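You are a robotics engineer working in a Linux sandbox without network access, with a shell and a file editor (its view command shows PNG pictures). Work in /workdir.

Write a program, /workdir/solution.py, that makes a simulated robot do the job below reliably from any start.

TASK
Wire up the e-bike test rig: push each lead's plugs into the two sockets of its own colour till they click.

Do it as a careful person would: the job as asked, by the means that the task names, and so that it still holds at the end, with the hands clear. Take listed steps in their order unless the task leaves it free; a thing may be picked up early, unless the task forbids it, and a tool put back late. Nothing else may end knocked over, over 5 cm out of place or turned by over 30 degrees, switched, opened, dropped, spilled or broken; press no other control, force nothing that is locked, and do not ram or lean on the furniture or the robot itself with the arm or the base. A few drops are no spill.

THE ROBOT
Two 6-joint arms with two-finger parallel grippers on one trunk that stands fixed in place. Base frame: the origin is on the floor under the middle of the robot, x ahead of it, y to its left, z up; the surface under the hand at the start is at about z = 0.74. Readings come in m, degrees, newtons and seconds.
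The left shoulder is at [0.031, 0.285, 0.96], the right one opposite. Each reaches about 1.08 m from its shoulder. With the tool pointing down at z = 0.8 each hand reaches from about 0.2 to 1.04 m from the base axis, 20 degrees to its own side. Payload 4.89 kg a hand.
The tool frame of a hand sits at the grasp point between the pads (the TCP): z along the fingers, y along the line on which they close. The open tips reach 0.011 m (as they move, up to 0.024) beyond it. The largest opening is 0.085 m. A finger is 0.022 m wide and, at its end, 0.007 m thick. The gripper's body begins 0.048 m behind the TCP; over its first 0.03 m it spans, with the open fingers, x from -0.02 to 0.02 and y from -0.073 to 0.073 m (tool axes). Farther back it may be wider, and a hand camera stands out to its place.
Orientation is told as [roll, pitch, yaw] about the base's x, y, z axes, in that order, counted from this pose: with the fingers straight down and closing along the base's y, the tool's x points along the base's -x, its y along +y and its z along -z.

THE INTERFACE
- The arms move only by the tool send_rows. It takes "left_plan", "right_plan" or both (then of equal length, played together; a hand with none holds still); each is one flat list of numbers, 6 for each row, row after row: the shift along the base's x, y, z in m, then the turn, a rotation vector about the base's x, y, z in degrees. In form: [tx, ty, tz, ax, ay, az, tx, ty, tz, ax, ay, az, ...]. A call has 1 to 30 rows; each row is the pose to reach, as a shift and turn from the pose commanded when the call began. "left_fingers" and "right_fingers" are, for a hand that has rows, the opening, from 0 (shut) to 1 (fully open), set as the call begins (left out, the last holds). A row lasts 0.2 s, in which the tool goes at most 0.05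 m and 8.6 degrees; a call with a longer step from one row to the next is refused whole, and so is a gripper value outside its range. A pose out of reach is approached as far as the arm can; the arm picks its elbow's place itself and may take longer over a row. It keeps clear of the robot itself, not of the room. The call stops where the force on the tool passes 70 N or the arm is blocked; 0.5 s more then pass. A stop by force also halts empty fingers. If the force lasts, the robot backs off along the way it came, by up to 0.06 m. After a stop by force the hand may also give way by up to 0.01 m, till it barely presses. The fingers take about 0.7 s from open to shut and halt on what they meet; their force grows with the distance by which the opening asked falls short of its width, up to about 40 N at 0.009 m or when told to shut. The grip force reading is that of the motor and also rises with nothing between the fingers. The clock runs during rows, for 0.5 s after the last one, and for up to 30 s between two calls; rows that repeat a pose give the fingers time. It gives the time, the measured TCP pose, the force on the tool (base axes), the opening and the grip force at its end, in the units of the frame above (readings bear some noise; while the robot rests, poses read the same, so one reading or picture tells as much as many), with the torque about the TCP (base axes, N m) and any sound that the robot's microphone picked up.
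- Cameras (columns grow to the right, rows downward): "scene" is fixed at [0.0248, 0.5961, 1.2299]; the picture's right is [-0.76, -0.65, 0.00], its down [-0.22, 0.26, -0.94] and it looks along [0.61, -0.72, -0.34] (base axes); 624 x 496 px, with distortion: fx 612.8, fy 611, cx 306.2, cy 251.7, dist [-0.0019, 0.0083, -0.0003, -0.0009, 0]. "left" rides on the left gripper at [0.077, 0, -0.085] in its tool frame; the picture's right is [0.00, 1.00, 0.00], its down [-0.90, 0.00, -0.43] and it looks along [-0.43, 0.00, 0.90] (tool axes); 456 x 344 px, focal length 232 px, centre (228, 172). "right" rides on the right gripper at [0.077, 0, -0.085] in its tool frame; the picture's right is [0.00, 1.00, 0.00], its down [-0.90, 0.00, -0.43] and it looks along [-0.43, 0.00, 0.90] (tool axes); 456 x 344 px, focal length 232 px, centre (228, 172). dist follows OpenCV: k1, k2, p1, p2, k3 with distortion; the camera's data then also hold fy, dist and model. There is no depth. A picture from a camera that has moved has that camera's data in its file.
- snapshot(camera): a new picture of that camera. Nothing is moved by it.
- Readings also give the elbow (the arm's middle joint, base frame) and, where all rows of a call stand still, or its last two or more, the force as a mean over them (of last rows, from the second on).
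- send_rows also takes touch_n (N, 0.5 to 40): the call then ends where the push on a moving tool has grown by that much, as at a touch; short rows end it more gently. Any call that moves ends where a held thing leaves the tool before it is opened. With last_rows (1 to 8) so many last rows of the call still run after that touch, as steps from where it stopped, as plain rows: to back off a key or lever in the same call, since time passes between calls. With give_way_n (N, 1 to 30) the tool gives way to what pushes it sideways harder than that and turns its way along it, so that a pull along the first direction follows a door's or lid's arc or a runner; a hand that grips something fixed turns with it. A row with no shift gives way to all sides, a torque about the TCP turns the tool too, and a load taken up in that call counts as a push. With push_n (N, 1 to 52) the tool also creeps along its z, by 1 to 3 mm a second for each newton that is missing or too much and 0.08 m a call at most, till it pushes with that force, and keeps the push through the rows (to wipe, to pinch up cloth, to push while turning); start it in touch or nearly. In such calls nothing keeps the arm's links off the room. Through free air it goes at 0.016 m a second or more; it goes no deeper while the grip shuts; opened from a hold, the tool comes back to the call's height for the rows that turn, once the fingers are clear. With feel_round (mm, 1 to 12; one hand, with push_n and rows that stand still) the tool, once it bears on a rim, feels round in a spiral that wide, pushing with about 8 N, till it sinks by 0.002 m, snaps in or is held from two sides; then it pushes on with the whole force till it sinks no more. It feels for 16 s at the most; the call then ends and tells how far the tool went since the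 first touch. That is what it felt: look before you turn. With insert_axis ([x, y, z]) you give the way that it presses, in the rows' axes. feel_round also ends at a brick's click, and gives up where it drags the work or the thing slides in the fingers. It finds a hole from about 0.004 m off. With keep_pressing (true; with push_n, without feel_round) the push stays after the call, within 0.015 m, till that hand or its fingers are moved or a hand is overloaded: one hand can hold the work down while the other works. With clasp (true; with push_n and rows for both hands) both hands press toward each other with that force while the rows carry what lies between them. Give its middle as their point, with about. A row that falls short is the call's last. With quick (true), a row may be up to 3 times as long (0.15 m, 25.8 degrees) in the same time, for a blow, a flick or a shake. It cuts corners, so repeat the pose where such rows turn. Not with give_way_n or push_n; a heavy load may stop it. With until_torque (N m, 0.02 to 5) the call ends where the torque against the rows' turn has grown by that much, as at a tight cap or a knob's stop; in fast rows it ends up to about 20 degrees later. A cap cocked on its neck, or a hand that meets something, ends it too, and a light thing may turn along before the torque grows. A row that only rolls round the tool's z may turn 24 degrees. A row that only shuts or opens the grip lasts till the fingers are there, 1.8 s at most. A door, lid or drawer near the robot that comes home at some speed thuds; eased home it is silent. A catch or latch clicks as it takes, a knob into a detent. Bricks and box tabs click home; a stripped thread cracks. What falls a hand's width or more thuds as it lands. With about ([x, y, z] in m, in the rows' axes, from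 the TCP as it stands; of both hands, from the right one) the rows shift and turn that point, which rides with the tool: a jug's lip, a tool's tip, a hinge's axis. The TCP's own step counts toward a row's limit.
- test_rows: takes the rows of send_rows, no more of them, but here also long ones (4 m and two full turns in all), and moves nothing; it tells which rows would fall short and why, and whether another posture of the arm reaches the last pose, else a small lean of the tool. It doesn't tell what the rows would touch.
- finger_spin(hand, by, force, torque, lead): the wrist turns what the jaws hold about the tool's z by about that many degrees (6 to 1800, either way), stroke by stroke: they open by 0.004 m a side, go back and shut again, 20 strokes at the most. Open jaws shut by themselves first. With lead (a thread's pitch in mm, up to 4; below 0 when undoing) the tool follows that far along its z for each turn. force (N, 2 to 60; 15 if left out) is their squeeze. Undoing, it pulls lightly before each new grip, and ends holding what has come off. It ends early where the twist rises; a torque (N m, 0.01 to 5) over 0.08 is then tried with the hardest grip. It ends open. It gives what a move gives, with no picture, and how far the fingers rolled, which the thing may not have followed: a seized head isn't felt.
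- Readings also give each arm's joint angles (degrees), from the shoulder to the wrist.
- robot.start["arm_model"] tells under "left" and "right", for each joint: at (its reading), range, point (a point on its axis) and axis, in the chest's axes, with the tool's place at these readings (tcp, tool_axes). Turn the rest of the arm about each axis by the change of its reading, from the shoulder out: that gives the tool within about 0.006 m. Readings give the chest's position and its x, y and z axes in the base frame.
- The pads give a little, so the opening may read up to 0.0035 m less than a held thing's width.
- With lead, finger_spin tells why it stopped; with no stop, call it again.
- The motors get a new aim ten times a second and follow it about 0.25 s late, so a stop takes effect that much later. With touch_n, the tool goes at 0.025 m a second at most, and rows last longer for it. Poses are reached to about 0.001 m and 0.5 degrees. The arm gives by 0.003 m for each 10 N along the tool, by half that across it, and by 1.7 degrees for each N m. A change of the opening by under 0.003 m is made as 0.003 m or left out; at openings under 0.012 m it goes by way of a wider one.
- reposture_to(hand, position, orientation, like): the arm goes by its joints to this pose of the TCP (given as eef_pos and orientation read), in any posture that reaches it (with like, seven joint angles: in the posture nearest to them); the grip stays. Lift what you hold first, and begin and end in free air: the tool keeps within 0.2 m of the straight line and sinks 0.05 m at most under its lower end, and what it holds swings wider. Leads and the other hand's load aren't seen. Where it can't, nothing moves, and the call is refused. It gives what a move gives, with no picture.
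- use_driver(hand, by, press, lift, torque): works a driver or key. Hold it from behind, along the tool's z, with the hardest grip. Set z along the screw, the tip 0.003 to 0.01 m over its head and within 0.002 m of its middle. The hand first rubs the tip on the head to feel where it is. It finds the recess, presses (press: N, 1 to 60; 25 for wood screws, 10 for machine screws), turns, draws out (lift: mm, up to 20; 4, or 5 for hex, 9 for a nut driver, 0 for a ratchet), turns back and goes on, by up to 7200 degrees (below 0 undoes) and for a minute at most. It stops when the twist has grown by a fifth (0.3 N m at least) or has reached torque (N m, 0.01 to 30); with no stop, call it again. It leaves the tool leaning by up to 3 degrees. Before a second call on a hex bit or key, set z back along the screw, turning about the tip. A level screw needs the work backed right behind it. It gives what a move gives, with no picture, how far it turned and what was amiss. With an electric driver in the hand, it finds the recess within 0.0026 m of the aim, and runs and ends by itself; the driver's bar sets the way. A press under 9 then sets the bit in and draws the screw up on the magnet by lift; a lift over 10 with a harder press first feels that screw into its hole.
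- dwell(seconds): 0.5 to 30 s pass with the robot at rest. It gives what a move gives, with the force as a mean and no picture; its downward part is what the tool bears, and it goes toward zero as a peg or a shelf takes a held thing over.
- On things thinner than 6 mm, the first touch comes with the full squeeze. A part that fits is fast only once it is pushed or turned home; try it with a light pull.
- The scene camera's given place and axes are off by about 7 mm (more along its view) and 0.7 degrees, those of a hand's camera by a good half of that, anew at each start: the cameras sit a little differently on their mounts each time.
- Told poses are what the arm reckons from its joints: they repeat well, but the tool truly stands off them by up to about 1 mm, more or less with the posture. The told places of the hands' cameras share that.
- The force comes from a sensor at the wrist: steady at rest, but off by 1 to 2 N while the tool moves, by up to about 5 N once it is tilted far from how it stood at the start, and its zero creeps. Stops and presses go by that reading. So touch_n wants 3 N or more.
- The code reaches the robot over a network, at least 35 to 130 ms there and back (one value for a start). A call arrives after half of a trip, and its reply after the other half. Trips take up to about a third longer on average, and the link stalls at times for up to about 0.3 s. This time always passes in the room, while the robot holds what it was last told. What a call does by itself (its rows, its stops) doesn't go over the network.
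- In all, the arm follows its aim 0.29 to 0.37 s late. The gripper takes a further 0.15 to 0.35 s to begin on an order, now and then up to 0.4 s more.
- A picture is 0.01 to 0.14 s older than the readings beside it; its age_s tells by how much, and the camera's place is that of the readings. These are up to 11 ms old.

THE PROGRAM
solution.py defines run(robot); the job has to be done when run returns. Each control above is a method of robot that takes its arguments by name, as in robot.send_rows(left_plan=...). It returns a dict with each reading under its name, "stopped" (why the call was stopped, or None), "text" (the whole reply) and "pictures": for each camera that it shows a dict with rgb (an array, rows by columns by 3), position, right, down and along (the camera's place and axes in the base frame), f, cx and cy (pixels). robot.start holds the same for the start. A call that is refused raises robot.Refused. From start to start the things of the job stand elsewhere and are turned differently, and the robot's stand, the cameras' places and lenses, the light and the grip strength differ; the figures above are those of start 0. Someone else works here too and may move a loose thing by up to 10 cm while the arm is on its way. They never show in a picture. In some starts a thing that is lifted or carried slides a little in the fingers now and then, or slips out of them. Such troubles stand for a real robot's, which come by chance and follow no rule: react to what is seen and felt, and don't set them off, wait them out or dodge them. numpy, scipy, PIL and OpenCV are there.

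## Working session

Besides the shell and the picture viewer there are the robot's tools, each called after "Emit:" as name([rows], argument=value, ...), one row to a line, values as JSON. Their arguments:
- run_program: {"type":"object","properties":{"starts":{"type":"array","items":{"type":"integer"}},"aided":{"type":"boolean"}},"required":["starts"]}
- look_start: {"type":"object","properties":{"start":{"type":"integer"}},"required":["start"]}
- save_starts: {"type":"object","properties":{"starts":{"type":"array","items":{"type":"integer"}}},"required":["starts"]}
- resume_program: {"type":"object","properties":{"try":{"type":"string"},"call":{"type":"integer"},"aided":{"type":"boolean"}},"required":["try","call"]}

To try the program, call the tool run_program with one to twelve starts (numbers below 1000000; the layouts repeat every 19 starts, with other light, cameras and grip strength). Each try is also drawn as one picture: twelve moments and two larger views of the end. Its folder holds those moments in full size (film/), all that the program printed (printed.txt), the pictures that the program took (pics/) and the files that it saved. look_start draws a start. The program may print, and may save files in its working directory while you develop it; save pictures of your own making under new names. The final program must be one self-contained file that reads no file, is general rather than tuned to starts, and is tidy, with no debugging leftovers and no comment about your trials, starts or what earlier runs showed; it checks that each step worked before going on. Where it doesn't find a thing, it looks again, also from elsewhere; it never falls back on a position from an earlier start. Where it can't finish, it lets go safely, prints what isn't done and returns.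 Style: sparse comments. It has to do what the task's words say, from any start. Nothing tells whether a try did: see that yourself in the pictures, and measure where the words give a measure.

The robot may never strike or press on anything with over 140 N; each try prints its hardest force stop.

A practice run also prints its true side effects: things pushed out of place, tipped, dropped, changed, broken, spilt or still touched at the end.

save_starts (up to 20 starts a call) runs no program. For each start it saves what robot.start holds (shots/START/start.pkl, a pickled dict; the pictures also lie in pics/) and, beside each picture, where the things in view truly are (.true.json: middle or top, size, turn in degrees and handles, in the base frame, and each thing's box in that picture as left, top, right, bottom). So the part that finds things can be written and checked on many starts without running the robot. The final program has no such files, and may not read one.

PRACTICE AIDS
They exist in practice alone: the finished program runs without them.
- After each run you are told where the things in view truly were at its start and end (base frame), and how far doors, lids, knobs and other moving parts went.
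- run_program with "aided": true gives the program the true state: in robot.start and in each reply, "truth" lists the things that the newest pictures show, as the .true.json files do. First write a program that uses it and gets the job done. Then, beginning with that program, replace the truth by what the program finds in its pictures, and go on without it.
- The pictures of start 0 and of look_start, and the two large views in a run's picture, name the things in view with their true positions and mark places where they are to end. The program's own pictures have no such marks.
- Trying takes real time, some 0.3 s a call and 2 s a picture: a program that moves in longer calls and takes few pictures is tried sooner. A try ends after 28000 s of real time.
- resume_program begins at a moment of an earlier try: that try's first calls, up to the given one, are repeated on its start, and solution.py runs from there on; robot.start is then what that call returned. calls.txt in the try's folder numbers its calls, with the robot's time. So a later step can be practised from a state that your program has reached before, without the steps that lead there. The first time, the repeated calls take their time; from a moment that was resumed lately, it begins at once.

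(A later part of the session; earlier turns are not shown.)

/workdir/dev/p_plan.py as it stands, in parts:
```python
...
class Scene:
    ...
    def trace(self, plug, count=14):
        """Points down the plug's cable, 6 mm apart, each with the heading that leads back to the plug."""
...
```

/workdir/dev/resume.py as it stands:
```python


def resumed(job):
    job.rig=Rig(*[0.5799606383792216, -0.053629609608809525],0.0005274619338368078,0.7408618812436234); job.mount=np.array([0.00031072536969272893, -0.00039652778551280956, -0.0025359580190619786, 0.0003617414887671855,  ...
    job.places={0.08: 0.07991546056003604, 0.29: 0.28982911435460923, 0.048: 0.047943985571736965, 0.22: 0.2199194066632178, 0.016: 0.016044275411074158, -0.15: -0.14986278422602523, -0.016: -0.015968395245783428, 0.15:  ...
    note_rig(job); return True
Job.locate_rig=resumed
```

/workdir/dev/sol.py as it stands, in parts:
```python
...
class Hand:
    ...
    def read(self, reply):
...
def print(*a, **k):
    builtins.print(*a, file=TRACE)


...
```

```bash
cd /workdir/dev; python odd.py '014_start1[4-8]' | cut -c1-250; head -3 ../runs/014_start13/trace.txt | cut -c1-300; for i in 7 8 9 10 11 12 13 14 15 16 17 18; do head -1 ../runs/014_start$i/trace.txt | cut -c1-80; done
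```

```text
===== 014_start14
#18 n 3; blu(17,80,8 52/-5 0.99) to 16; body 8.0 lean 15 open 19 low 3.3 cost 10.6; shift cost 7.0 to [-0.072 0.192 0.021] turn -1 lift 28 grip at [-59 140 8] r2 face 49 lean 30 open 11 low 0.8 cost 4.4; !! t178 touch F [0.2, -1.1, 2.3]
#24 n 3; pur(166,61,6 -13/0 0.97) to 220; body 0.0 lean 15 open 25 cost 0.0; push | 24.7 24N; push | 20.1 9N | 19.5 15N | 15.5 13N snap | 15.3 19N
#43 n 6; red(238,98,6 63/0 0.99) to 290; body 8.0 p lean 15 open 25 cost 0.0; shift cost 6.4 to [0.24 0.123 0.024] turn -12 lift 14 grip at [238 98 6] r6 face 63 lean 0 open 25 cost 5.0
===== 014_start15
#18 n 3; blu(9,59,9 43/-11 0.94) to 16; body 0.0 lean 15 open 25 low 1.8 cost 0.0; push | 21.9 21N | 20.3 24N | 17.3 23N | 15.0 23N | 12.0 25N | 10.2 28N | 10.1 35N; again 16 width 0.0
#24 n 3 LOST {0.016}; blu(-32,26,8 15/-2 0.94) to 16; body 0.2 lean 15 open 19 cost 0.2; push | 21.0 18N | 20.8 25N | 19.2 28N | 16.2 28N | 11.9 27N | 10.5 29N | 10.4 38N; again 16 width 0.0
#30 n 3 LOST {0.016}; pur(180,114,6 27/0 0.97) to 220; body 0.0 lean 15 open 25 cost 0.0; push | 25.2 24N; push | 17.4 9N | 15.9 13N snap | 15.6 20N
#55 n 7; blu(-51,24,7 15/1 0.94) to 16; body 8.0 None grip None; shift cost 3.4 to [-0.073 0.092 0.024] turn 17 lift 20 grip at [-62 65 2] r2 face 15 lean 0 open 11 cost 1.9
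#73 n 9; red(240,32,7 -6/0 0.92) to 80; body 8.0 None grip None; shift cost 5.5 to [0.251 0.125 0.026] turn 0 lift 20 grip at [245 74 2] r2 face -9 lean 15 open 17 cost 1.8
#79 n 9; red(191,80,7 -52/0 0.93) to 80; body 8.0 None grip None; shift cost 7.7 to [0.252 0.163 0.024] turn 25 lift 20 grip at [224 106 2] r2 face -53 lean 0 open 17 exit [-50 -10] cost 2.5
#85 n 9; red(168,116,6 -65/0 0.93) to 80; body 8.0 p lean 15 open 19 low 1.8 entry [20 -0] exit [10 0] cost 17.0; shift cost 5.2 to [0.175 0.2 0.024] turn 4 lift 20 grip at [206 135 2] r2 face -65 lean 0 open 17 exit [-40 -10] cost 2.3
#97 n 10; whi(-204,119,6 -29/0 0.94) to -220; body 8.0 y lean 15 open 25 exit [10 0] cost 14.8; shift cost 2.8 to [-0.21 0.169 0.024] turn -14 lift 20 grip at [-183 156 2] r2 face -29 lean 0 open 17 exit [ -0 -10] cost 1.9
#103 n 10; whi(-185,99,7 -35/0 0.97) to -48; body 1.1 lean 15 open 19 cost 1.1; !! t740 touch F [0.5, -0.6, 1.0]; push | 20.6 17N | 17.3 16N | 15.9 21N snap | 15.0 29N
#109 n 11; whi(-205,138,9 -80/-1 0.93) to -220; body 8.0 lean 15 open 19 low 4.5 entry [-0 -8] exit [ -0 -10] cost 15.8; shift cost 4.4 to [-0.163 0.187 0.024] turn 21 lift 22 grip at [-152 149 2] r2 face -77 lean 0 open 17 cost 2.2
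===== 014_start16
#0 n 0; pur(172,139,6 3/0 0.99) to 220; body 0.0 lean 15 open 25 cost 0.0; push | 25.2 26N; push | 20.6 10N | 18.9 13N | 15.9 14N snap | 15.8 21N
#19 n 3; red(233,81,6 56/0 0.99) to 290; body 8.0 p lean 15 open 19 entry [4 4] exit [-0 10] cost 2.0; shift cost 7.6 to [0.24 0.108 0.024] turn -5 lift 14 grip at [233 81 6] r6 face 56 lean 0 open 19 entry [ 4 -0] cost 6.7
#61 n 9; yel(-230,34,7 15/0 0.92) to -80; body 8.0 None grip None; shift cost 2.7 to [-0.267 0.076 0.024] turn -5 lift 20 grip at [-241 75 2] r2 face 15 lean 0 open 17 exit [ -0 -10] cost 1.9
#73 n 10; blu(26,86,6 -14/0 0.99) to -150; body 8.0 g lean 15 open 19 entry [8 4] exit [-0 10] cost 2.3; shift cost 5.4 to [0.024 0.185 0.026] turn -18 lift 26 grip at [ 43 163 2] r2 face -12 lean 15 open 17 exit [ -0 -40] cost 3.8
===== 014_start17
#18 n 3; pur(164,116,7 65/0 0.98) to 220; body 0.0 lean 15 open 25 cost 0.0; push | 24.8 25N; push | 20.4 9N | 20.1 15N | 16.7 16N | 15.3 19N snap | 15.1 26N
#31 n 5; red(228,34,7 -15/0 0.95) to 80; body 8.0 None grip None; shift cost 2.9 to [0.269 0.082 0.026] turn 6 lift 20 grip at [240 74 2] r2 face -17 lean 15 open 17 exit [-0 10] cost 2.0
#37 n 5; red(257,26,8 -1/2 0.96) to 80; body 8.0 None grip None; shift cost 3.3 to [0.259 0.092 0.024] turn -11 lift 20 grip at [258 68 2] r2 face -2 lean 0 open 17 cost 1.7
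#43 n 5; red(240,31,8 -11/0 0.95) to 80; body 8.0 None grip None; shift cost 3.6 to [0.269 0.097 0.024] turn 1 lift 21 grip at [250 78 2] r2 face -13 lean 0 open 17 cost 2.0
#49 n 5; red(247,26,8 -7/1 0.96) to 80; body 8.0 None grip None; shift cost 4.5 to [0.271 0.115 0.024] turn -2 lift 24 grip at [256 92 2] r2 face -9 lean 0 open 17 cost 2.7
#55 n 5; red(248,26,8 -6/0 0.96) to 80; body 1.7 lean 25 open 19 cost 1.7; shift cost 5.0 to [0.275 0.126 0.024] turn -4 lift 26 grip at [258 104 2] r2 face -8 lean 0 open 17 cost 3.1
#67 n 6; gre(-37,23,7 -35/0 0.81) to 150; body 8.0 None grip None; shift cost 10.8 to [0.049 0.138 0.026] turn 73 lift 27 grip at [11 93 2] r2 face -34 lean 15 open 17 exit [-10 0] cost 5.9
#85 n 8; whi(-148,36,7 28/-2 0.98) to -48; body 8.0 None grip None; shift cost 4.0 to [-0.19 0.083 0.026] turn -15 lift 20 grip at [-167 74 2] r2 face 25 lean 15 open 17 exit [ -0 -30] cost 2.4
#109 n 11; red(248,26,8 -6/0 0.95) to 80; body 1.7 lean 25 open 19 cost 1.7; shift cost 5.7 to [0.277 0.138 0.024] turn -4 lift 28 grip at [259 116 2] r2 face -6 lean 0 open 17 cost 3.6
#115 n 11; red(241,29,7 -10/1 0.96) to 80; body 8.0 None grip None; shift cost 6.3 to [0.28 0.15 0.024] turn 0 lift 29 grip at [262 130 2] r2 face -13 lean 0 open 17 cost 4.1
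#121 n 11; red(239,32,8 -12/1 0.96) to 80; body 8.0 None grip None; shift cost 6.8 to [0.282 0.162 0.024] turn 3 lift 31 grip at [267 143 2] r2 face -16 lean 0 open 17 cost 4.6
#127 n 11; red(239,34,8 -14/0 0.96) to 80; body 3.4 lean 35 open 19 entry [-4 -0] cost 3.4; shift cost 8.1 to [0.268 0.097 0.024] turn 5 lift 21 grip at [251 81 2] r2 face -14 lean 0 open 17 cost 6.5
#133 n 11; red(251,27,7 -6/-0 0.96) to 80; body 8.0 None grip None; shift cost 8.1 to [0.267 0.106 0.024] turn -4 lift 20 grip at [255 70 2] r2 face -6 lean 0 open 17 cost 6.2
#139 n 11; red(235,31,7 -17/0 0.95) to 80; body 8.0 None grip None; shift cost 9.7 to [0.273 0.124 0.024] turn 7 lift 28 grip at [259 119 2] r2 face -12 lean 0 open 17 exit [-0 10] cost 8.3
#145 n 11; red(252,27,7 -5/-0 0.96) to 80; body 8.0 None grip None; shift cost 9.2 to [0.272 0.13 0.024] turn -5 lift 24 grip at [258 93 2] r2 face -7 lean 0 open 17 cost 7.2
#151 n 11; red(232,35,7 -19/0 0.96) to 80; body 4.6 lean 35 open 19 entry [-12 4] exit [-0 10] cost 4.6; shift cost 8.8 to [0.271 0.106 0.024] turn 10 lift 25 grip at [255 103 2] r2 face -19 lean 0 open 17 exit [-10 10] cost 7.6
#157 n 11; red(258,26,8 -1/1 0.95) to 80; body 0.7 lean 15 open 19 low 3.8 cost 0.7; shift cost 8.4 to [0.262 0.104 0.024] turn -12 lift 22 grip at [259 81 2] r2 face -1 lean 0 open 17 cost 6.7; !! t1045 touch F [0.5, -0.6, 1.1]
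#163 n 11; red(242,32,7 -11/0 0.96) to 80; body 8.0 None grip None; shift cost 10.9 to [0.274 0.166 0.024] turn -1 lift 29 grip at [264 132 2] r2 face -13 lean 0 open 17 cost 8.6
#169 n 11; red(230,38,7 -17/0 0.96) to 80; body 4.4 lean 35 open 25 entry [-16 4] exit [-0 10] cost 4.4; shift cost 3.4 to [0.268 0.088 0.024] turn 8 lift 22 grip at [246 91 2] r2 face -16 lean 0 open 17 exit [-10 10] cost 2.4; !! t1109 touch F [-0.7
#175 n 11; red(259,32,7 -3/1 0.95) to 80; body 0.7 lean 15 open 19 low 2.8 cost 0.7; shift cost 8.3 to [0.268 0.112 0.024] turn -6 lift 21 grip at [261 80 2] r2 face -3 lean 0 open 17 cost 6.5
#181 n 11; red(243,35,7 -14/0 0.96) to 80; body 1.2 lean 35 open 19 cost 1.2; shift cost 11.4 to [0.27 0.178 0.024] turn 2 lift 31 grip at [266 147 2] r2 face -9 lean 0 open 17 cost 9.1
#187 n 11; red(203,220,8 -109/0 0.99) to 80; body 8.0 None grip None; shift cost 3.5 to [0.187 0.173 0.023] turn 18 lift 14 grip at [203 220 8] r6 face 71 lean 0 open 25 cost 0.0
===== 014_start18
#24 n 4; pur(204,40,6 22/0 0.95) to 220; body 0.0 lean 15 open 25 cost 0.0; push | 24.0 29N; push | 18.6 10N | 15.0 8N snap | 14.8 17N
#31 n 5; pur(168,25,7 -4/0 0.94) to 48; body 0.0 lean 15 open 25 cost 0.0; bring failed at [0.169 0.043 0.075] w 0.0
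#61 n 9; gre(-10,24,6 15/0 0.87) to 150; body 8.0 None grip None; shift cost 23.5 to [-0.004 0.075 0.026] turn 11 lift 50 grip at [-23 65 2] r2 face 15 lean 15 open 17 entry [16 -0] exit [-0 10] cost 11.8; !! t477 touch F [-1.6, 2.1, 1.0]; !! t478 to
#79 n 11; gre(-7,24,7 18/0 0.80) to 150; body 8.0 None grip None; shift cost 24.6 to [-0.041 0.125 0.024] turn 14 lift 50 grip at [-55 127 2] r2 face 40 lean 0 open 11 entry [ 8 -4] exit [20 10] cost 13.4
#85 n 11; gre(34,38,6 43/0 0.92) to 150; body 8.0 None grip None; shift cost 13.9 to [-0.067 0.171 0.026] turn 14 lift 29 grip at [-33 115 2] r2 face 40 lean 15 open 11 entry [-28 24] exit [-40 20] cost 8.6; !! t644 touch F [-0.3, 0.3, 1.2]; short 2.
#91 n 11; gre(13,55,7 34/-1 0.94) to 150; body 8.0 bw lean 15 open 19 low 2.0 entry [-28 28] exit [-10 30] cost 8.2; shift cost 25.3 to [-0.04 0.12 0.026] turn -4 lift 36 grip at [-15 94 2] r2 face 36 lean 15 open 11 entry [-32 -12] exit [-20 -10] co
#97 n 11; gre(8,64,6 35/-1 0.94) to 150; body 8.0 bw lean 15 open 19 entry [-16 28] exit [-0 30] cost 8.2; shift cost 22.4 to [-0.028 0.122 0.026] turn 7 lift 43 grip at [-40 126 2] r2 face 39 lean 15 open 11 entry [ 8 -8] exit [-10 -10] cost 11.1; s
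#103 n 11; gre(27,58,7 45/-1 0.92) to 150; body 8.0 bw lean 15 open 19 entry [-16 24] exit [-20 20] cost 5.8; shift cost 14.8 to [0.023 0.11 0.026] turn -18 lift 14 grip at [27 58 7] r6 face 45 lean 30 open 19 entry [-16 24] exit [-10 20] cost 11.2
rig [ 0.68  -0.054  0.741] -0.1 mount [ 0.643 -1.721  2.986  1.159 -3.244  5.418]
#0 call 22 t30 real 54 seated 0
   red(258,74,6 18/0 0.98) to 290 [r19 r19 p21 p21 b26 b28 g21 g20 w31 w31 y23 y23] err [0.2 0.7 1.8]
rig [0.731 0.019 0.741] 45.0 mount [-1.689 -1.584  3.116  2.919  1.978  3.184]
rig [ 0.629 -0.004  0.74 ] -0.1 mount [-2.095 -4.907  2.142  5.626 -5.944 12.246
rig [ 0.733 -0.051  0.742] 45.1 mount [ 0.638  1.658 10.919 -1.014  0.208 -1.244
rig [ 0.629 -0.003  0.74 ] -0.0 mount [ 0.554 -1.03  -6.318  1.758 -1.118  1.826
rig [ 0.58  -0.054  0.74 ] 0.0 mount [ 2.489  1.092 -1.303  7.339  1.524 -0.335]
rig [0.732 0.019 0.74 ] 45.0 mount [ 0.54  -2.314  0.793  3.565  1.87   5.681]
rig [ 0.68  -0.054  0.741] -0.1 mount [ 0.643 -1.721  2.986  1.159 -3.244  5.418
rig [ 0.63  -0.005  0.741] 0.0 mount [0.333 2.951 1.361 0.045 1.523 3.827]
rig [ 0.63  -0.104  0.74 ] 0.0 mount [ 1.527 -0.461  1.959  1.711 -2.027  2.847]
rig [ 0.579 -0.053  0.74 ] -0.1 mount [-0.12   1.927  5.841  1.118 -4.654 -6.747
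rig [ 0.581 -0.054  0.74 ] 0.1 mount [  0.132  -5.831   7.137  -9.693  -5.215 -1
rig [ 0.731 -0.053  0.741] 45.0 mount [ 1.195 -4.543 -1.696  1.999  1.188 -6.426
```

```bash
cd /workdir/dev; cat lib1.py; cat p_dbg.py; cat mkresume.py
```

```text
import sys,pickle,time,re; sys.path.insert(0,'/workdir/dev')
from sol import *
from builtins import print
from PIL import Image, ImageDraw
import glob
def load(run):
    D=pickle.load(open(f'/workdir/runs/{run}/log.pkl','rb'))
    D['R']=Rig(*D['rig'][0][:2],D['rig'][1],D['rig'][0][2]); return D
def mklook(D,i):
    e=D['log'][i]; return Look(View(e['pic'],D['mount']),D['R'],e['tips'])
def mkscene(D,i):
    n=0
    while i+n<len(D['log']) and D['log'][i+n]['tag']=='survey' and n<4: n+=1
    return Scene([mklook(D,i+k) for k in range(n)],D['R'],D['log'][i]['seated'])
RGB=dict(red=(220,30,30),purple=(140,50,200),blue=(30,90,230),green=(20,160,60),white=(200,200,200),yellow=(230,200,0))
def draw(sc,k=2000,grips=()):
    rig=sc.rig; W=Image.new('RGB',(int(0.87*k),int(0.28*k)+int(0.06*k)),(40,40,40)); dr=ImageDraw.Draw(W)
    xy=lambda s,d:((s+0.42)*k,(0.28-d)*k)
    for c,P in sc.cloud.items():
        L=rig.local(P); L=L[np.argsort(L[:,2])]
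        for s,d,h in L:
            x,y=xy(s,d); col=RGB[c]
            if h>0.0196: dr.rectangle((x-1,y-1,x+1,y+1),fill=tuple(int(0.5*v+127) for v in col))
            else: dr.rectangle((x-1,y-1,x+1,y+1),fill=tuple(int(0.7*v) for v in col))
            dr.point((x,0.34*k-h*k),fill=col)
    for c,ps in sc.plugs.items():
        for p in ps:
            a,b=rig.local(p.centre+np.outer([-0.0245,0.0245],plug_axes(p.pose)))
            dr.line(xy(*a[:2])+xy(*b[:2]),fill=(0,255,255)); x,y=xy(*b[:2]); dr.ellipse((x-2,y-2,x+2,y+2),fill=(0,255,255))
            dr.text(xy(*a[:2]),'%.2f h%.0f'%(p.score,rig.local(p.centre)[2]*1e3),fill=(255,255,255))
    for c in COLOURS:
        for s in SOCKETS[c]:
            x,y=xy(s,0); dr.rectangle((x-10,y-3,x+10,y+3),fill=RGB[c] if s in sc.seated else None,outline=RGB[c])
    return W
def stack(ims,out,cols=1):
    w=max(i.width for i in ims); h=max(i.height for i in ims)
    W=Image.new('RGB',(w*cols,h*((len(ims)+cols-1)//cols)))
    for k,im in enumerate(ims): W.paste(im,(w*(k%cols),h*(k//cols)))
    W.save('/workdir/view/'+out+'.png')
def hovered(D,i):
    """scene refined with hover look at index i, and the plug hovered over"""
    j=i-1
    while D['log'][j]['tag']!='survey': j-=1
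    while j>0 and D['log'][j-1]['tag']=='survey' and D['log'][j-1]['seated']==D['log'][j]['seated'] and i-j<4: j-=1
    sc=mkscene(D,j); e=D['log'][i]; aim=e['p']+0.095*e['R'][:,2]
    p=min(sc.loose(),key=lambda p:np.linalg.norm(p.centre-aim))
    return sc,sc.refine(mklook(D,i),p) or p
def local_draw(sc,p,grip=None,goal=None,k=2400,size=460):
    """obstacles round a plug, rig face at the bottom"""
    rig=sc.rig; W=Image.new('RGB',(size,size),(30,30,30)); dr=ImageDraw.Draw(W); P=sc.obstacles(p,sc.trace(p)[:4]); P=P[np.argsort(P[:,2])]
    c0=rig.local(p.centre)
    def xy(q): s,d,_=rig.local(q[:3])-c0; return (size/2+s*k,size*0.65-d*k)
    dr.line([(0,size*0.65+c0[1]*k),(size,size*0.65+c0[1]*k)],fill=(120,120,120))
    for q in P:
        h=(q[2]-rig.bench); x,y=xy(q); c=[(60,60,255),(0,200,255),(0,220,0),(255,255,0),(255,128,0),(255,0,0),(255,0,255)][int(np.clip(h/0.0065,0,6))]; r=q[3]*k
        dr.ellipse((x-r,y-r,x+r,y+r),fill=c)
    def plug(pose,c):
        for q in plug_balls(pose): x,y=xy(q); r=q[3]*k; dr.ellipse((x-r,y-r,x+r,y+r),outline=c)
    plug(p.pose,(255,255,255))
    for q,_ in sc.trace(p): x,y=xy(q); dr.ellipse((x-2,y-2,x+2,y+2),outline=(255,255,255))
    def box(pos,axes,o,c):
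        for sg in (1,-1): dr.polygon([xy(pos+axes@(x,sg*y,TIP)) for x,y in ((.011,o/2),(-.011,o/2),(-.011,o/2+.007),(.011,o/2+.007))],outline=c)
    if grip:
        box(grip.position,grip.axes,grip.opening,(255,255,255))
        if grip.entry is not None: box(grip.position+grip.entry,grip.axes,0,(0,255,0))
        if np.linalg.norm(grip.exit)>1e-4: box(grip.position+grip.exit,grip.axes,2*grip.radius,(255,120,120))
    if goal:
        box(goal[0],goal[1],2*grip.radius,(255,255,0)); Rr=goal[1]@grip.axes.T
        plug(np.r_[goal[0]+Rr@(p.centre-grip.position),p.heading+Rotation.from_matrix(Rr).as_rotvec()[2],0],(255,255,0))
    return W


import pickle, time, io, traceback, builtins
TRACE = io.StringIO()


def print(*a, **k):
    builtins.print(*a, file=TRACE)


LOG = dict(log=[], scenes=[])
STATE = dict(reply=None, calls=0, t0=time.time(), truth={})
np.set_printoptions(suppress=True, precision=3, linewidth=200)


def note_reply(reply):
    STATE["reply"] = reply
    if reply.get("stopped") or "out of reach" in reply.get("text", ""):
        text = str(reply.get("stopped") or "out of reach")
        print("   !! t%.0f %s F %s" % (reply["time"], "touch" if "as much as was asked" in text else text[:150], reply["left_ft_force"]))
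    heard = str(reply.get("heard") or "")
    if heard and heard != "snap":
        print("   !! t%.0f heard: %s" % (reply["time"], heard))


def note(job, text):
    print("   " + text)


def note_rig(job):
    LOG.update(rig=(job.rig.origin, job.rig.yaw), mount=job.mount, places=job.places)
    print("rig", job.rig.origin, round(np.degrees(job.rig.yaw), 1), "mount", job.mount * 1e3)


def note_look(job, tag, look):
    hand = job.hand
    picture = dict(look.view.picture)
    LOG["log"].append(dict(tag=tag, pic=picture, p=hand.position, R=hand.axes, w=hand.width, tips=hand.fingertips(),
                           truth=STATE.get("snap_truth"), t=hand.reply["time"], call=STATE["calls"], seated=dict(job.filled)))


def describe(job, plug):
    s, d, h = job.rig.local(plug.centre) * 1e3
    text = "%s(%.0f,%.0f,%.0f %.0f/%.0f %.2f)" % (plug.colour[:3], s, d, h, np.degrees(wrap(plug.heading - job.rig.inward)), np.degrees(plug.pitch), plug.score)
    return text


def truth_near(colour, point):
    things = [t for t in STATE.get("snap_truth") or [] if t["name"] == colour + " plug"]
    return min(things, key=lambda t: np.linalg.norm(np.array(t["centre"]) - point), default=None)


def note_scene(job, scene):
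    lost = set(job.filled) - set(scene.seated)
    missing = [c for c in scene.plugs if len(scene.plugs[c]) < len(scene.vacant[c])]
    print("#%d call %d t%.0f real %.0f seated %d%s%s" % (len(LOG["log"]) - len(scene.looks), STATE["calls"], job.hand.reply["time"], time.time() - STATE["t0"], len(scene.seated),
          " LOST %s" % lost if lost else "", " MISSING %s" % missing if missing else ""))


def note_plug(job, text, plug):
    true = truth_near(plug.colour, plug.centre)
    off = " err %s" % (job.rig.axes @ (plug.centre - true["centre"]) * 1e3).round(1) if true else ""
    print("   %s %s%s" % (describe(job, plug), text, off))


def grip_text(rig, grip):
    return grip and "at %s r%.0f face %.0f lean %d open %.0f low %.1f entry %s exit %s cost %.1f" % (
        (rig.local(grip.point) * 1e3).round(), grip.radius * 1e3, np.degrees(wrap(grip.heading - rig.inward)), grip.lean, grip.opening * 1e3,
        (grip.point[2] + grip.radius + 0.002 - grip.over - rig.bench) * 1e3,
        None if grip.entry is None else (grip.level @ grip.entry * 1e3).round()[:2], (grip.level @ grip.exit * 1e3).round()[:2], grip.cost)


def note_grip(job, text, grip):
    print("   %s grip" % text, grip_text(job.rig, grip))


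def note_held(job, tag, plug, held):
    hand = job.hand
    if tag == "grip":
        return
    note_look(job, tag, job.look(hand.picture()))
    colour = STATE["colour"] = plug.colour if plug else STATE["colour"]
    LOG["log"][-1].update(held=held, colour=colour)
    true = truth_near(colour, hand.position)
    if true:
        print("   %s held %s true %s tilt %s" % (tag, (held * 1e3).round(1), ((true["centre"] - hand.position) @ hand.axes * 1e3).round(1), true.get("tilt")))


class Counted:
    def __init__(self, robot):
        self._robot, self.start = robot, robot.start
        self.Refused = robot.Refused

    def __getattr__(self, name):
        def call(**k):
            STATE["calls"] += 1
            reply = getattr(self._robot, name)(**k)
            if name == "snapshot":
                STATE["snap_truth"] = reply.get("truth")
            return reply
        return call


_run = run


def run(robot):
    try:
        _run(Counted(robot))
    except Exception:
        print(traceback.format_exc())
    finally:
        open("trace.txt", "w").write(TRACE.getvalue())
        builtins.print("\n".join(TRACE.getvalue().splitlines()[-2:]))
        pickle.dump(LOG, open("log.pkl", "wb"))
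from lib1 import *
D=load(sys.argv[1]); call=int(sys.argv[2]); e=[e for e in D['log'] if e['call']<=call+1][-1]
open('resume.py','w').write(f'''

def resumed(job):
    job.rig=Rig(*{D['rig'][0][:2].tolist()},{float(D['rig'][1])},{float(D['rig'][0][2])}); job.mount=np.array({D['mount'].tolist()})
    job.places={ {k:float(v) for k,v in D['places'].items()} }; job.seated={e['seated']}
    note_rig(job); return True
Job.locate_rig=resumed
''')
```

```bash
cd /workdir/dev; sed -n '/^#18 /,/^#36/p' ../runs/014_start15/trace.txt | cut -c1-220; cat logmont.py; grep -h "pre held" ../runs/014_start1[58]/trace.txt | cut -c1-120
```

```text
#18 call 89 t154 real 385 seated 3
   blu(9,59,9 43/-11 0.94) to 16 [r19 r20 p19 p19 b11 g30 g25 w24 w24] err [-0.9  0.2 -0.5]
   body 0.0  grip at [ 9. 59.  9.] r6 face 43 lean 15 open 25 low 1.8 entry None exit [-0.  0.] cost 0.0
   short 0.2 width 13.3
   pre held [-1.1 -0.  19.5] true [-0.5  0.3 19.7] tilt 110
   push | 21.9 21N  | 20.3 24N  | 17.3 23N  | 15.0 23N  | 12.0 25N  | 10.2 28N  | 10.1 35N 
   again 16 width 0.0
#24 call 122 t211 real 524 seated 3 LOST {0.016}
   blu(-32,26,8 15/-2 0.94) to 16 [r19 r19 p18 p18 b11 g30 g21 w28 w28] err [-0.7  0.6  0.8]
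   body 0.2  grip at [-32.  26.   8.] r6 face 15 lean 15 open 19 low 0.6 entry None exit [-0.  0.] cost 0.2
   short -0.4 width 12.3
   pre held [-0.4  0.  19.2] true [ 0.   0.7 23.6] tilt 107
   push | 21.0 18N  | 20.8 25N  | 19.2 28N  | 16.2 28N  | 11.9 27N  | 10.5 29N  | 10.4 38N 
   again 16 width 0.0
#30 call 152 t265 real 659 seated 3 LOST {0.016}
   pur(180,114,6 27/0 0.97) to 220 [r14 r15 p14 p14 b18 g19 g16 w23 w23] err [-0.9  0.2  0.5]
   body 0.0  grip at [180. 114.   6.] r6 face 27 lean 15 open 25 low 0.6 entry None exit [-0.  0.] cost 0.0
   short -0.3 width 12.3
   INJECT -0.0008106446918758953 -0.004731052227943952
   pre held [-0.3  0.  20.6] true [-0.7  0.4 21.3] tilt 90
   push | 25.2 24N 
   miss held [-0.3  0.  20.6] true [-0.5 -0.1 20.9] tilt 90
   !! t300 stopped in row 2 (left hand): it sank and bears again, or is held from two sides; the commanded pose is now the measured one F [0.5, 0.1, -0.7]
   feel [ 0.803 17.412  4.162]  [0.6, -13.7, -90.5]: s z of: [100.0, -240.0] the left tool went since the first touch: [0.0, -0.0084, 0.0051] chest position: [0.0001, -0.0, 0.9599] chest axes: [[1.0, -0.0002, 0.0], [0.00
   push | 17.4 9N  | 15.9 13N snap | 15.6 20N 
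#37 call 180 t317 real 770 seated 4
   pur(131,55,7 -33/0 0.93) to 48 [r18 r11 p5 b14 g16 g14 w20 w20] err [0.8 0.7 1. ]
   body 0.0  grip at [131.  55.   7.] r6 face -33 lean 15 open 25 low 0.6 entry None exit [-0.  0.] cost 0.0
   short -0.4 width 12.9
   pre held [-0.7  0.  21.1] true [-1.1  0.2 21.4] tilt 90
   push | 20.7 17N  | 19.5 21N  | 15.9 20N snap | 15.7 26N 
#43 call 202 t358 real 863 seated 5
   gre(-15,104,6 -21/-1 0.93) to 150 [r18 r14 b17 g17 g14 w23 w23] err [0.1 0.8 0.5]
   body 0.0  grip at [-15. 104.   6.] r6 face -21 lean 15 open 25 low 0.6 entry None exit [-0.  0.] cost 0.0
   short -0.1 width 12.3
   pre held [ 0.3 -0.  20.7] true [-1.1  0.5 20.7] tilt 91
   push | 18.6 10N  | 16.4 13N snap | 16.3 19N 
#49 call 227 t405 real 976 seated 6
   gre(-8,116,7 -71/-1 0.91) to -16 [r17 r13 b12 g5 w22 w23] err [1.5 0.7 0.3]
   body 0.0  grip at [ -8. 116.   7.] r6 face -71 lean 15 open 25 low 0.6 entry None exit [-0.  0.] cost 0.0
   short -0.2 width 13.3
   pre held [-0.9 -0.  20.5] true [-2.   0.1 21.6] tilt 91
   push | 21.0 17N  | 20.0 23N  | 15.8 21N snap | 15.5 29N 
#55 call 252 t448 real 1087 seated 7
   blu(-51,24,7 15/1 0.94) to 16 [r17 r13 b9 w22 w23] err [-0.2  0.5  1.3]
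   body 8.0 None grip None
   shift cost 3.4 to [-0.073  0.092  0.024] turn 17 lift 20 grip at [-62.  65.   2.] r2 face 15 lean 0 open 11 low 0.6 entry None exit [-0.  0.] cost 1.9
   short 0.4 width 3.5
#61 call 270 t479 real 1171 seated 7
   blu(-53,55,6 29/0 0.96) to 16 [r17 r12 b5 w22 w22] err [-1.3  0.5  0.5]
   body 0.4  grip at [-53.  55.   6.] r6 face 29 lean 15 open 19 low 0.6 entry None exit [-0.  0.] cost 0.4
   short -0.3 width 12.9
   pre held [-0.8 -0.  20.8] true [-1.6  0.1 20.8] tilt 90
   push | 20.4 17N  | 17.0 15N snap | 15.7 21N 
#67 call 294 t521 real 1276 seated 8
   red(280,44,7 18/0 0.95) to 290 [r16 r11 w16 w16] err [-1.   0.6  0.8]
   body 0.3  grip at [280.  44.   7.] r6 face 18 lean 25 open 25 low 0.6 entry None exit [-0.  0.] cost 0.3
   short 0.3 width 12.3
   pre held [ 1.1 -0.  22. ] true [ 1.   0.4 22.6] tilt 90
   push | 20.4 11N  | 17.9 13N  | 15.5 15N snap | 15.3 20N 
#73 call 316 t558 real 1363 seated 9
   red(240,32,7 -6/0 0.92) to 80 [r8 w16 w16] err [-0.7  0.2  0.3]
   body 8.0 None grip None
   shift cost 5.5 to [0.251 0.125 0.026] turn 0 lift 20 grip at [245.  74.   2.] r2 face -9 lean 15 open 17 low 0.6 entry None exit [-0.  0.] cost 1.8
   short -0.3 width 3.5
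#79 call 334 t590 real 1427 seated 9
   red(191,80,7 -52/0 0.93) to 80 [r6 w13 w13] err [ 1.1  1.5 -0.2]
   body 8.0 None grip None
   shift cost 7.7 to [0.252 0.163 0.024] turn 25 lift 20 grip at [224. 106.   2.] r2 face -53 lean 0 open 17 low 0.6 entry None exit [-50. -10.] cost 2.5
   short -0.6 width 3.5
#85 call 352 t622 real 1514 seated 9
   red(168,116,6 -65/0 0.93) to 80 [r8 w14 w14] err [ 0.6  0.7 -0.5]
   body 8.0 p grip at [168. 116.   6.] r6 face -65 lean 15 open 19 low 1.8 entry [20. -0.] exit [10.  0.] cost 17.0
   shift cost 5.2 to [0.175 0.2   0.024] turn 4 lift 20 grip at [206. 135.   2.] r2 face -65 lean 0 open 17 low 0.6 entry None exit [-40. -10.] cost 2.3
   short 0.1 width 3.5
#91 call 370 t657 real 1588 seated 9
   red(145,184,6 -93/0 0.96) to 80 [r1 w10 w11] err [ 0.5 -0.  -0.7]
   body 0.0  grip at [145. 184.   6.] r6 face -93 lean 15 open 25 low 0.6 entry None exit [-0.  0.] cost 0.0
   short -0.3 width 13.3
   pre held [-0.8 -0.  21.1] true [-2.  -0.2 20.6] tilt 90
   push | 18.3 8N  | 15.9 11N snap | 15.7 19N 
#97 call 394 t702 real 1679 seated 10
   whi(-204,119,6 -29/0 0.94) to -220 [w10 w10] err [0.3 1.1 0.5]
   body 8.0 y grip at [-204.  119.    6.] r6 face -29 lean 15 open 25 low 0.6 entry None exit [10.  0.] cost 14.8
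   shift cost 2.8 to [-0.21   0.169  0.024] turn -14 lift 20 grip at [-183.  156.    2.] r2 face -29 lean 0 open 17 low 0.6 entry None exit [ -0. -10.] cost 1.9
   short -0.2 width 3.5
#103 call 412 t731 real 1736 seated 10
   whi(-185,99,7 -35/0 0.97) to -48 [w5 w4] err [-0.2  0.8  0.5]
   body 1.1  grip at [-185.   99.    7.] r6 face -35 lean 15 open 19 low 0.6 entry None exit [-0.  0.] cost 1.1
   !! t740 touch F [0.5, -0.6, 1.0]
   short 1.5 width 12.3
   pre held [-0.7  0.  21.7] true [-1.   0.3 23.1] tilt 89
   push | 20.6 17N  | 17.3 16N  | 15.9 21N snap | 15.0 29N 
#109 call 434 t772 real 1843 seated 11
   whi(-205,138,9 -80/-1 0.93) to -220 [w1] err [1.6 1.3 2.3]
   body 8.0  grip at [-205.  138.    9.] r6 face -80 lean 15 open 19 low 4.5 entry [-0. -8.] exit [ -0. -10.] cost 15.8
   shift cost 4.4 to [-0.163  0.187  0.024] turn 21 lift 22 grip at [-152.  149.    2.] r2 face -77 lean 0 open 17 low 0.6 entry None exit [-0.  0.] cost 2.2
   short -0.5 width 3.2
#115 call 453 t804 real 1927 seated 11
   whi(-194,157,7 -84/0 0.92) to -220 [w-6] err [-0.2  0.6  0.3]
   body 0.0  grip at [-194.  157.    7.] r6 face -84 lean 15 open 25 low 0.6 entry None exit [-0.  0.] cost 0.0
   short -0.2 width 12.9
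   pre held [-0.5 -0.  20.6] true [-0.9  0.2 21.1] tilt 90
   push | 19.6 14N  | 15.6 11N snap | 15.3 19N 
#121 call 475 t844 real 2022 seated 12
All twelve plugs are in.
import sys,pickle,re
from PIL import Image, ImageDraw
out,cols,sc=sys.argv[1],int(sys.argv[2]),float(sys.argv[3]); ims=[]
for a in sys.argv[4:]:
    run,pat=a.split(':')
    for i,e in enumerate(pickle.load(open(f'/workdir/runs/{run}/log.pkl','rb'))['log']):
        if 'pic' in e and re.search(pat,f"#{i}# {e['tag']}"):
            im=Image.fromarray(e['pic']['rgb']); im=im.resize((int(im.width*sc),int(im.height*sc)),Image.LANCZOS)
            ImageDraw.Draw(im).text((3,im.height-12),f"{run} #{i} {e['tag']}",fill=(255,255,0)); ims.append(im)
w=max(i.width for i in ims); h=max(i.height for i in ims)
W=Image.new('RGB',(w*cols,h*((len(ims)+cols-1)//cols)))
for k,im in enumerate(ims): W.paste(im,(w*(k%cols),h*(k//cols)))
W.save('/workdir/view/'+out+'.png'); print(len(ims))
   pre held [-0.3  0.  20.8] true [-1.1  0.2 21.2] tilt 90
   pre held [-1.1 -0.  19.5] true [-0.5  0.3 19.7] tilt 110
   pre held [-0.4  0.  19.2] true [ 0.   0.7 23.6] tilt 107
   pre held [-0.3  0.  20.6] true [-0.7  0.4 21.3] tilt 90
   pre held [-0.7  0.  21.1] true [-1.1  0.2 21.4] tilt 90
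   pre held [ 0.3 -0.  20.7] true [-1.1  0.5 20.7] tilt 91
   pre held [-0.9 -0.  20.5] true [-2.   0.1 21.6] tilt 91
   pre held [-0.8 -0.  20.8] true [-1.6  0.1 20.8] tilt 90
   pre held [ 1.1 -0.  22. ] true [ 1.   0.4 22.6] tilt 90
   pre held [-0.8 -0.  21.1] true [-2.  -0.2 20.6] tilt 90
   pre held [-0.7  0.  21.7] true [-1.   0.3 23.1] tilt 89
   pre held [-0.5 -0.  20.6] true [-0.9  0.2 21.1] tilt 90
   pre held [-0.5  0.  21.8] true [ 0.3  0.6 22.7] tilt 90
   pre held [-1.   0.  20.4] true [-0.8  0.2 22.1] tilt 90
   pre held [-0.2 -0.  21.7] true [ 0.5  0.8 22. ] tilt 92
   pre held [-0.8 -0.  21.1] true [-0.4 -0.  22.3] tilt 91
   pre held [-0.2 -0.  21.4] true [ 0.1  0.3 21.7] tilt 90
   pre held [-0.3 -0.  20.6] true [ 0.5  0.5 21.9] tilt 90
   pre held [-0.   0.  20.7] true [ 0.9  0.  21.3] tilt 91
   pre held [ 0.2  0.  23.2] true [-0.6  0.7 24.8] tilt 90
   pre held [ 0.2 -0.  20.6] true [ 0.9  0.9 22. ] tilt 90
   pre held [-0.3  0.  21. ] true [-0.2  0.5 22. ] tilt 90
```

```bash
cd /workdir/dev; python - <<'E'
import glob,re
for f in sorted(glob.glob('/workdir/runs/01[34]_start*/trace.txt')):
    for b in open(f).read().split('\n#')[1:]:
        m=re.search(r'(\w{3})\((-?\d+),(-?\d+),(\d+) (-?\d+)/(-?\d+) ([\d.]+)\) to (-?\d+)',b); t=re.search(r'pre held (\[.*?\]) true (\[.*?\]) tilt (\d+)',b)
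        if m and t and (abs(int(m.group(6)))>=3 or abs(int(t.group(3))-90)>=3):
            print(f.split('/')[-2],b.split()[0],m.group(0),t.group(0), re.search(r'lean \d+',b).group(0), 'snap' in b)
E
python logmont.py a 3 1.3 '014_start15:#(22|23|28|29)#'; grep -n "def plug_axes" -A8 p_plug.py
```

```text
013_start2 30 blu(3,64,8 45/-5 0.97) to 16 pre held [-1.1 -0.  19.1] true [-0.5  1.1 20.6] tilt 92 lean 15 True
013_start2 66 gre(-41,78,10 -49/-13 0.95) to -16 pre held [-0.4  0.  19.2] true [ 0.1  0.7 20.4] tilt 96 lean 15 True
013_start4 31 gre(-49,85,10 -56/-15 0.88) to -16 pre held [-0.9 -0.  19.7] true [-1.5 -0.2 20.7] tilt 92 lean 15 True
013_start5 42 blu(36,48,10 26/-11 0.98) to 16 pre held [-0.6  0.  19.2] true [-1.   0.2 19.7] tilt 90 lean 15 True
014_start10 42 blu(3,47,8 42/-5 0.97) to 16 pre held [-0.7  0.  19. ] true [-1.5 -0.2 20.2] tilt 89 lean 15 True
014_start10 85 gre(-3,93,7 -61/-4 0.92) to -16 pre held [-0.3 -0.  20.9] true [-2.4 -0.4 22. ] tilt 94 lean 15 True
014_start11 85 gre(-14,83,9 60/-11 0.95) to -16 pre held [-1.5  0.  19.1] true [-4.1 -0.7 20.2] tilt 93 lean 15 True
014_start13 22 gre(-23,90,11 -57/-6 0.95) to -16 pre held [-1.2  0.  20.2] true [-2.3  0.4 22.1] tilt 90 lean 15 True
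014_start15 18 blu(9,59,9 43/-11 0.94) to 16 pre held [-1.1 -0.  19.5] true [-0.5  0.3 19.7] tilt 110 lean 15 False
014_start15 24 blu(-32,26,8 15/-2 0.94) to 16 pre held [-0.4  0.  19.2] true [ 0.   0.7 23.6] tilt 107 lean 15 False
014_start16 31 gre(-52,78,6 -17/-1 0.97) to 150 pre held [-0.4 -0.  21. ] true [-2.2  0.  22.5] tilt 94 lean 15 True
014_start16 37 gre(-15,103,8 -62/-4 0.96) to -16 pre held [-0.5 -0.  19.6] true [-1.6  0.6 21.2] tilt 91 lean 15 True
014_start8 31 gre(-18,94,8 -54/-5 0.96) to -16 pre held [-0.5 -0.  19.5] true [-0.8  0.4 20.3] tilt 91 lean 15 True
014_start9 55 gre(0,38,9 -39/-11 0.93) to -16 pre held [ 0.4  0.  21.8] true [-0.9 -0.2 24. ] tilt 91 lean 15 True
014_start9 91 blu(5,89,6 58/-5 0.93) to 16 pre held [-4.3  0.  22.3] true [-3.6 -0.1 23.4] tilt 94 lean 15 True
4
72:def plug_axes(poses):
73-    heading, pitch = poses[..., 3], poses[..., 4]
74-    return np.stack([np.cos(heading) * np.cos(pitch), np.sin(heading) * np.cos(pitch), np.sin(pitch)], -1)
75-
76-
77-def outline(poses, eye, grow):
78-    """Points on the silhouettes of plugs (x, y, z, heading, pitch) as seen from eye, grown outward."""
79-    centre, axis = poses[:, None, :3], plug_axes(poses)[:, None]
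80-    sight = centre - eye
```

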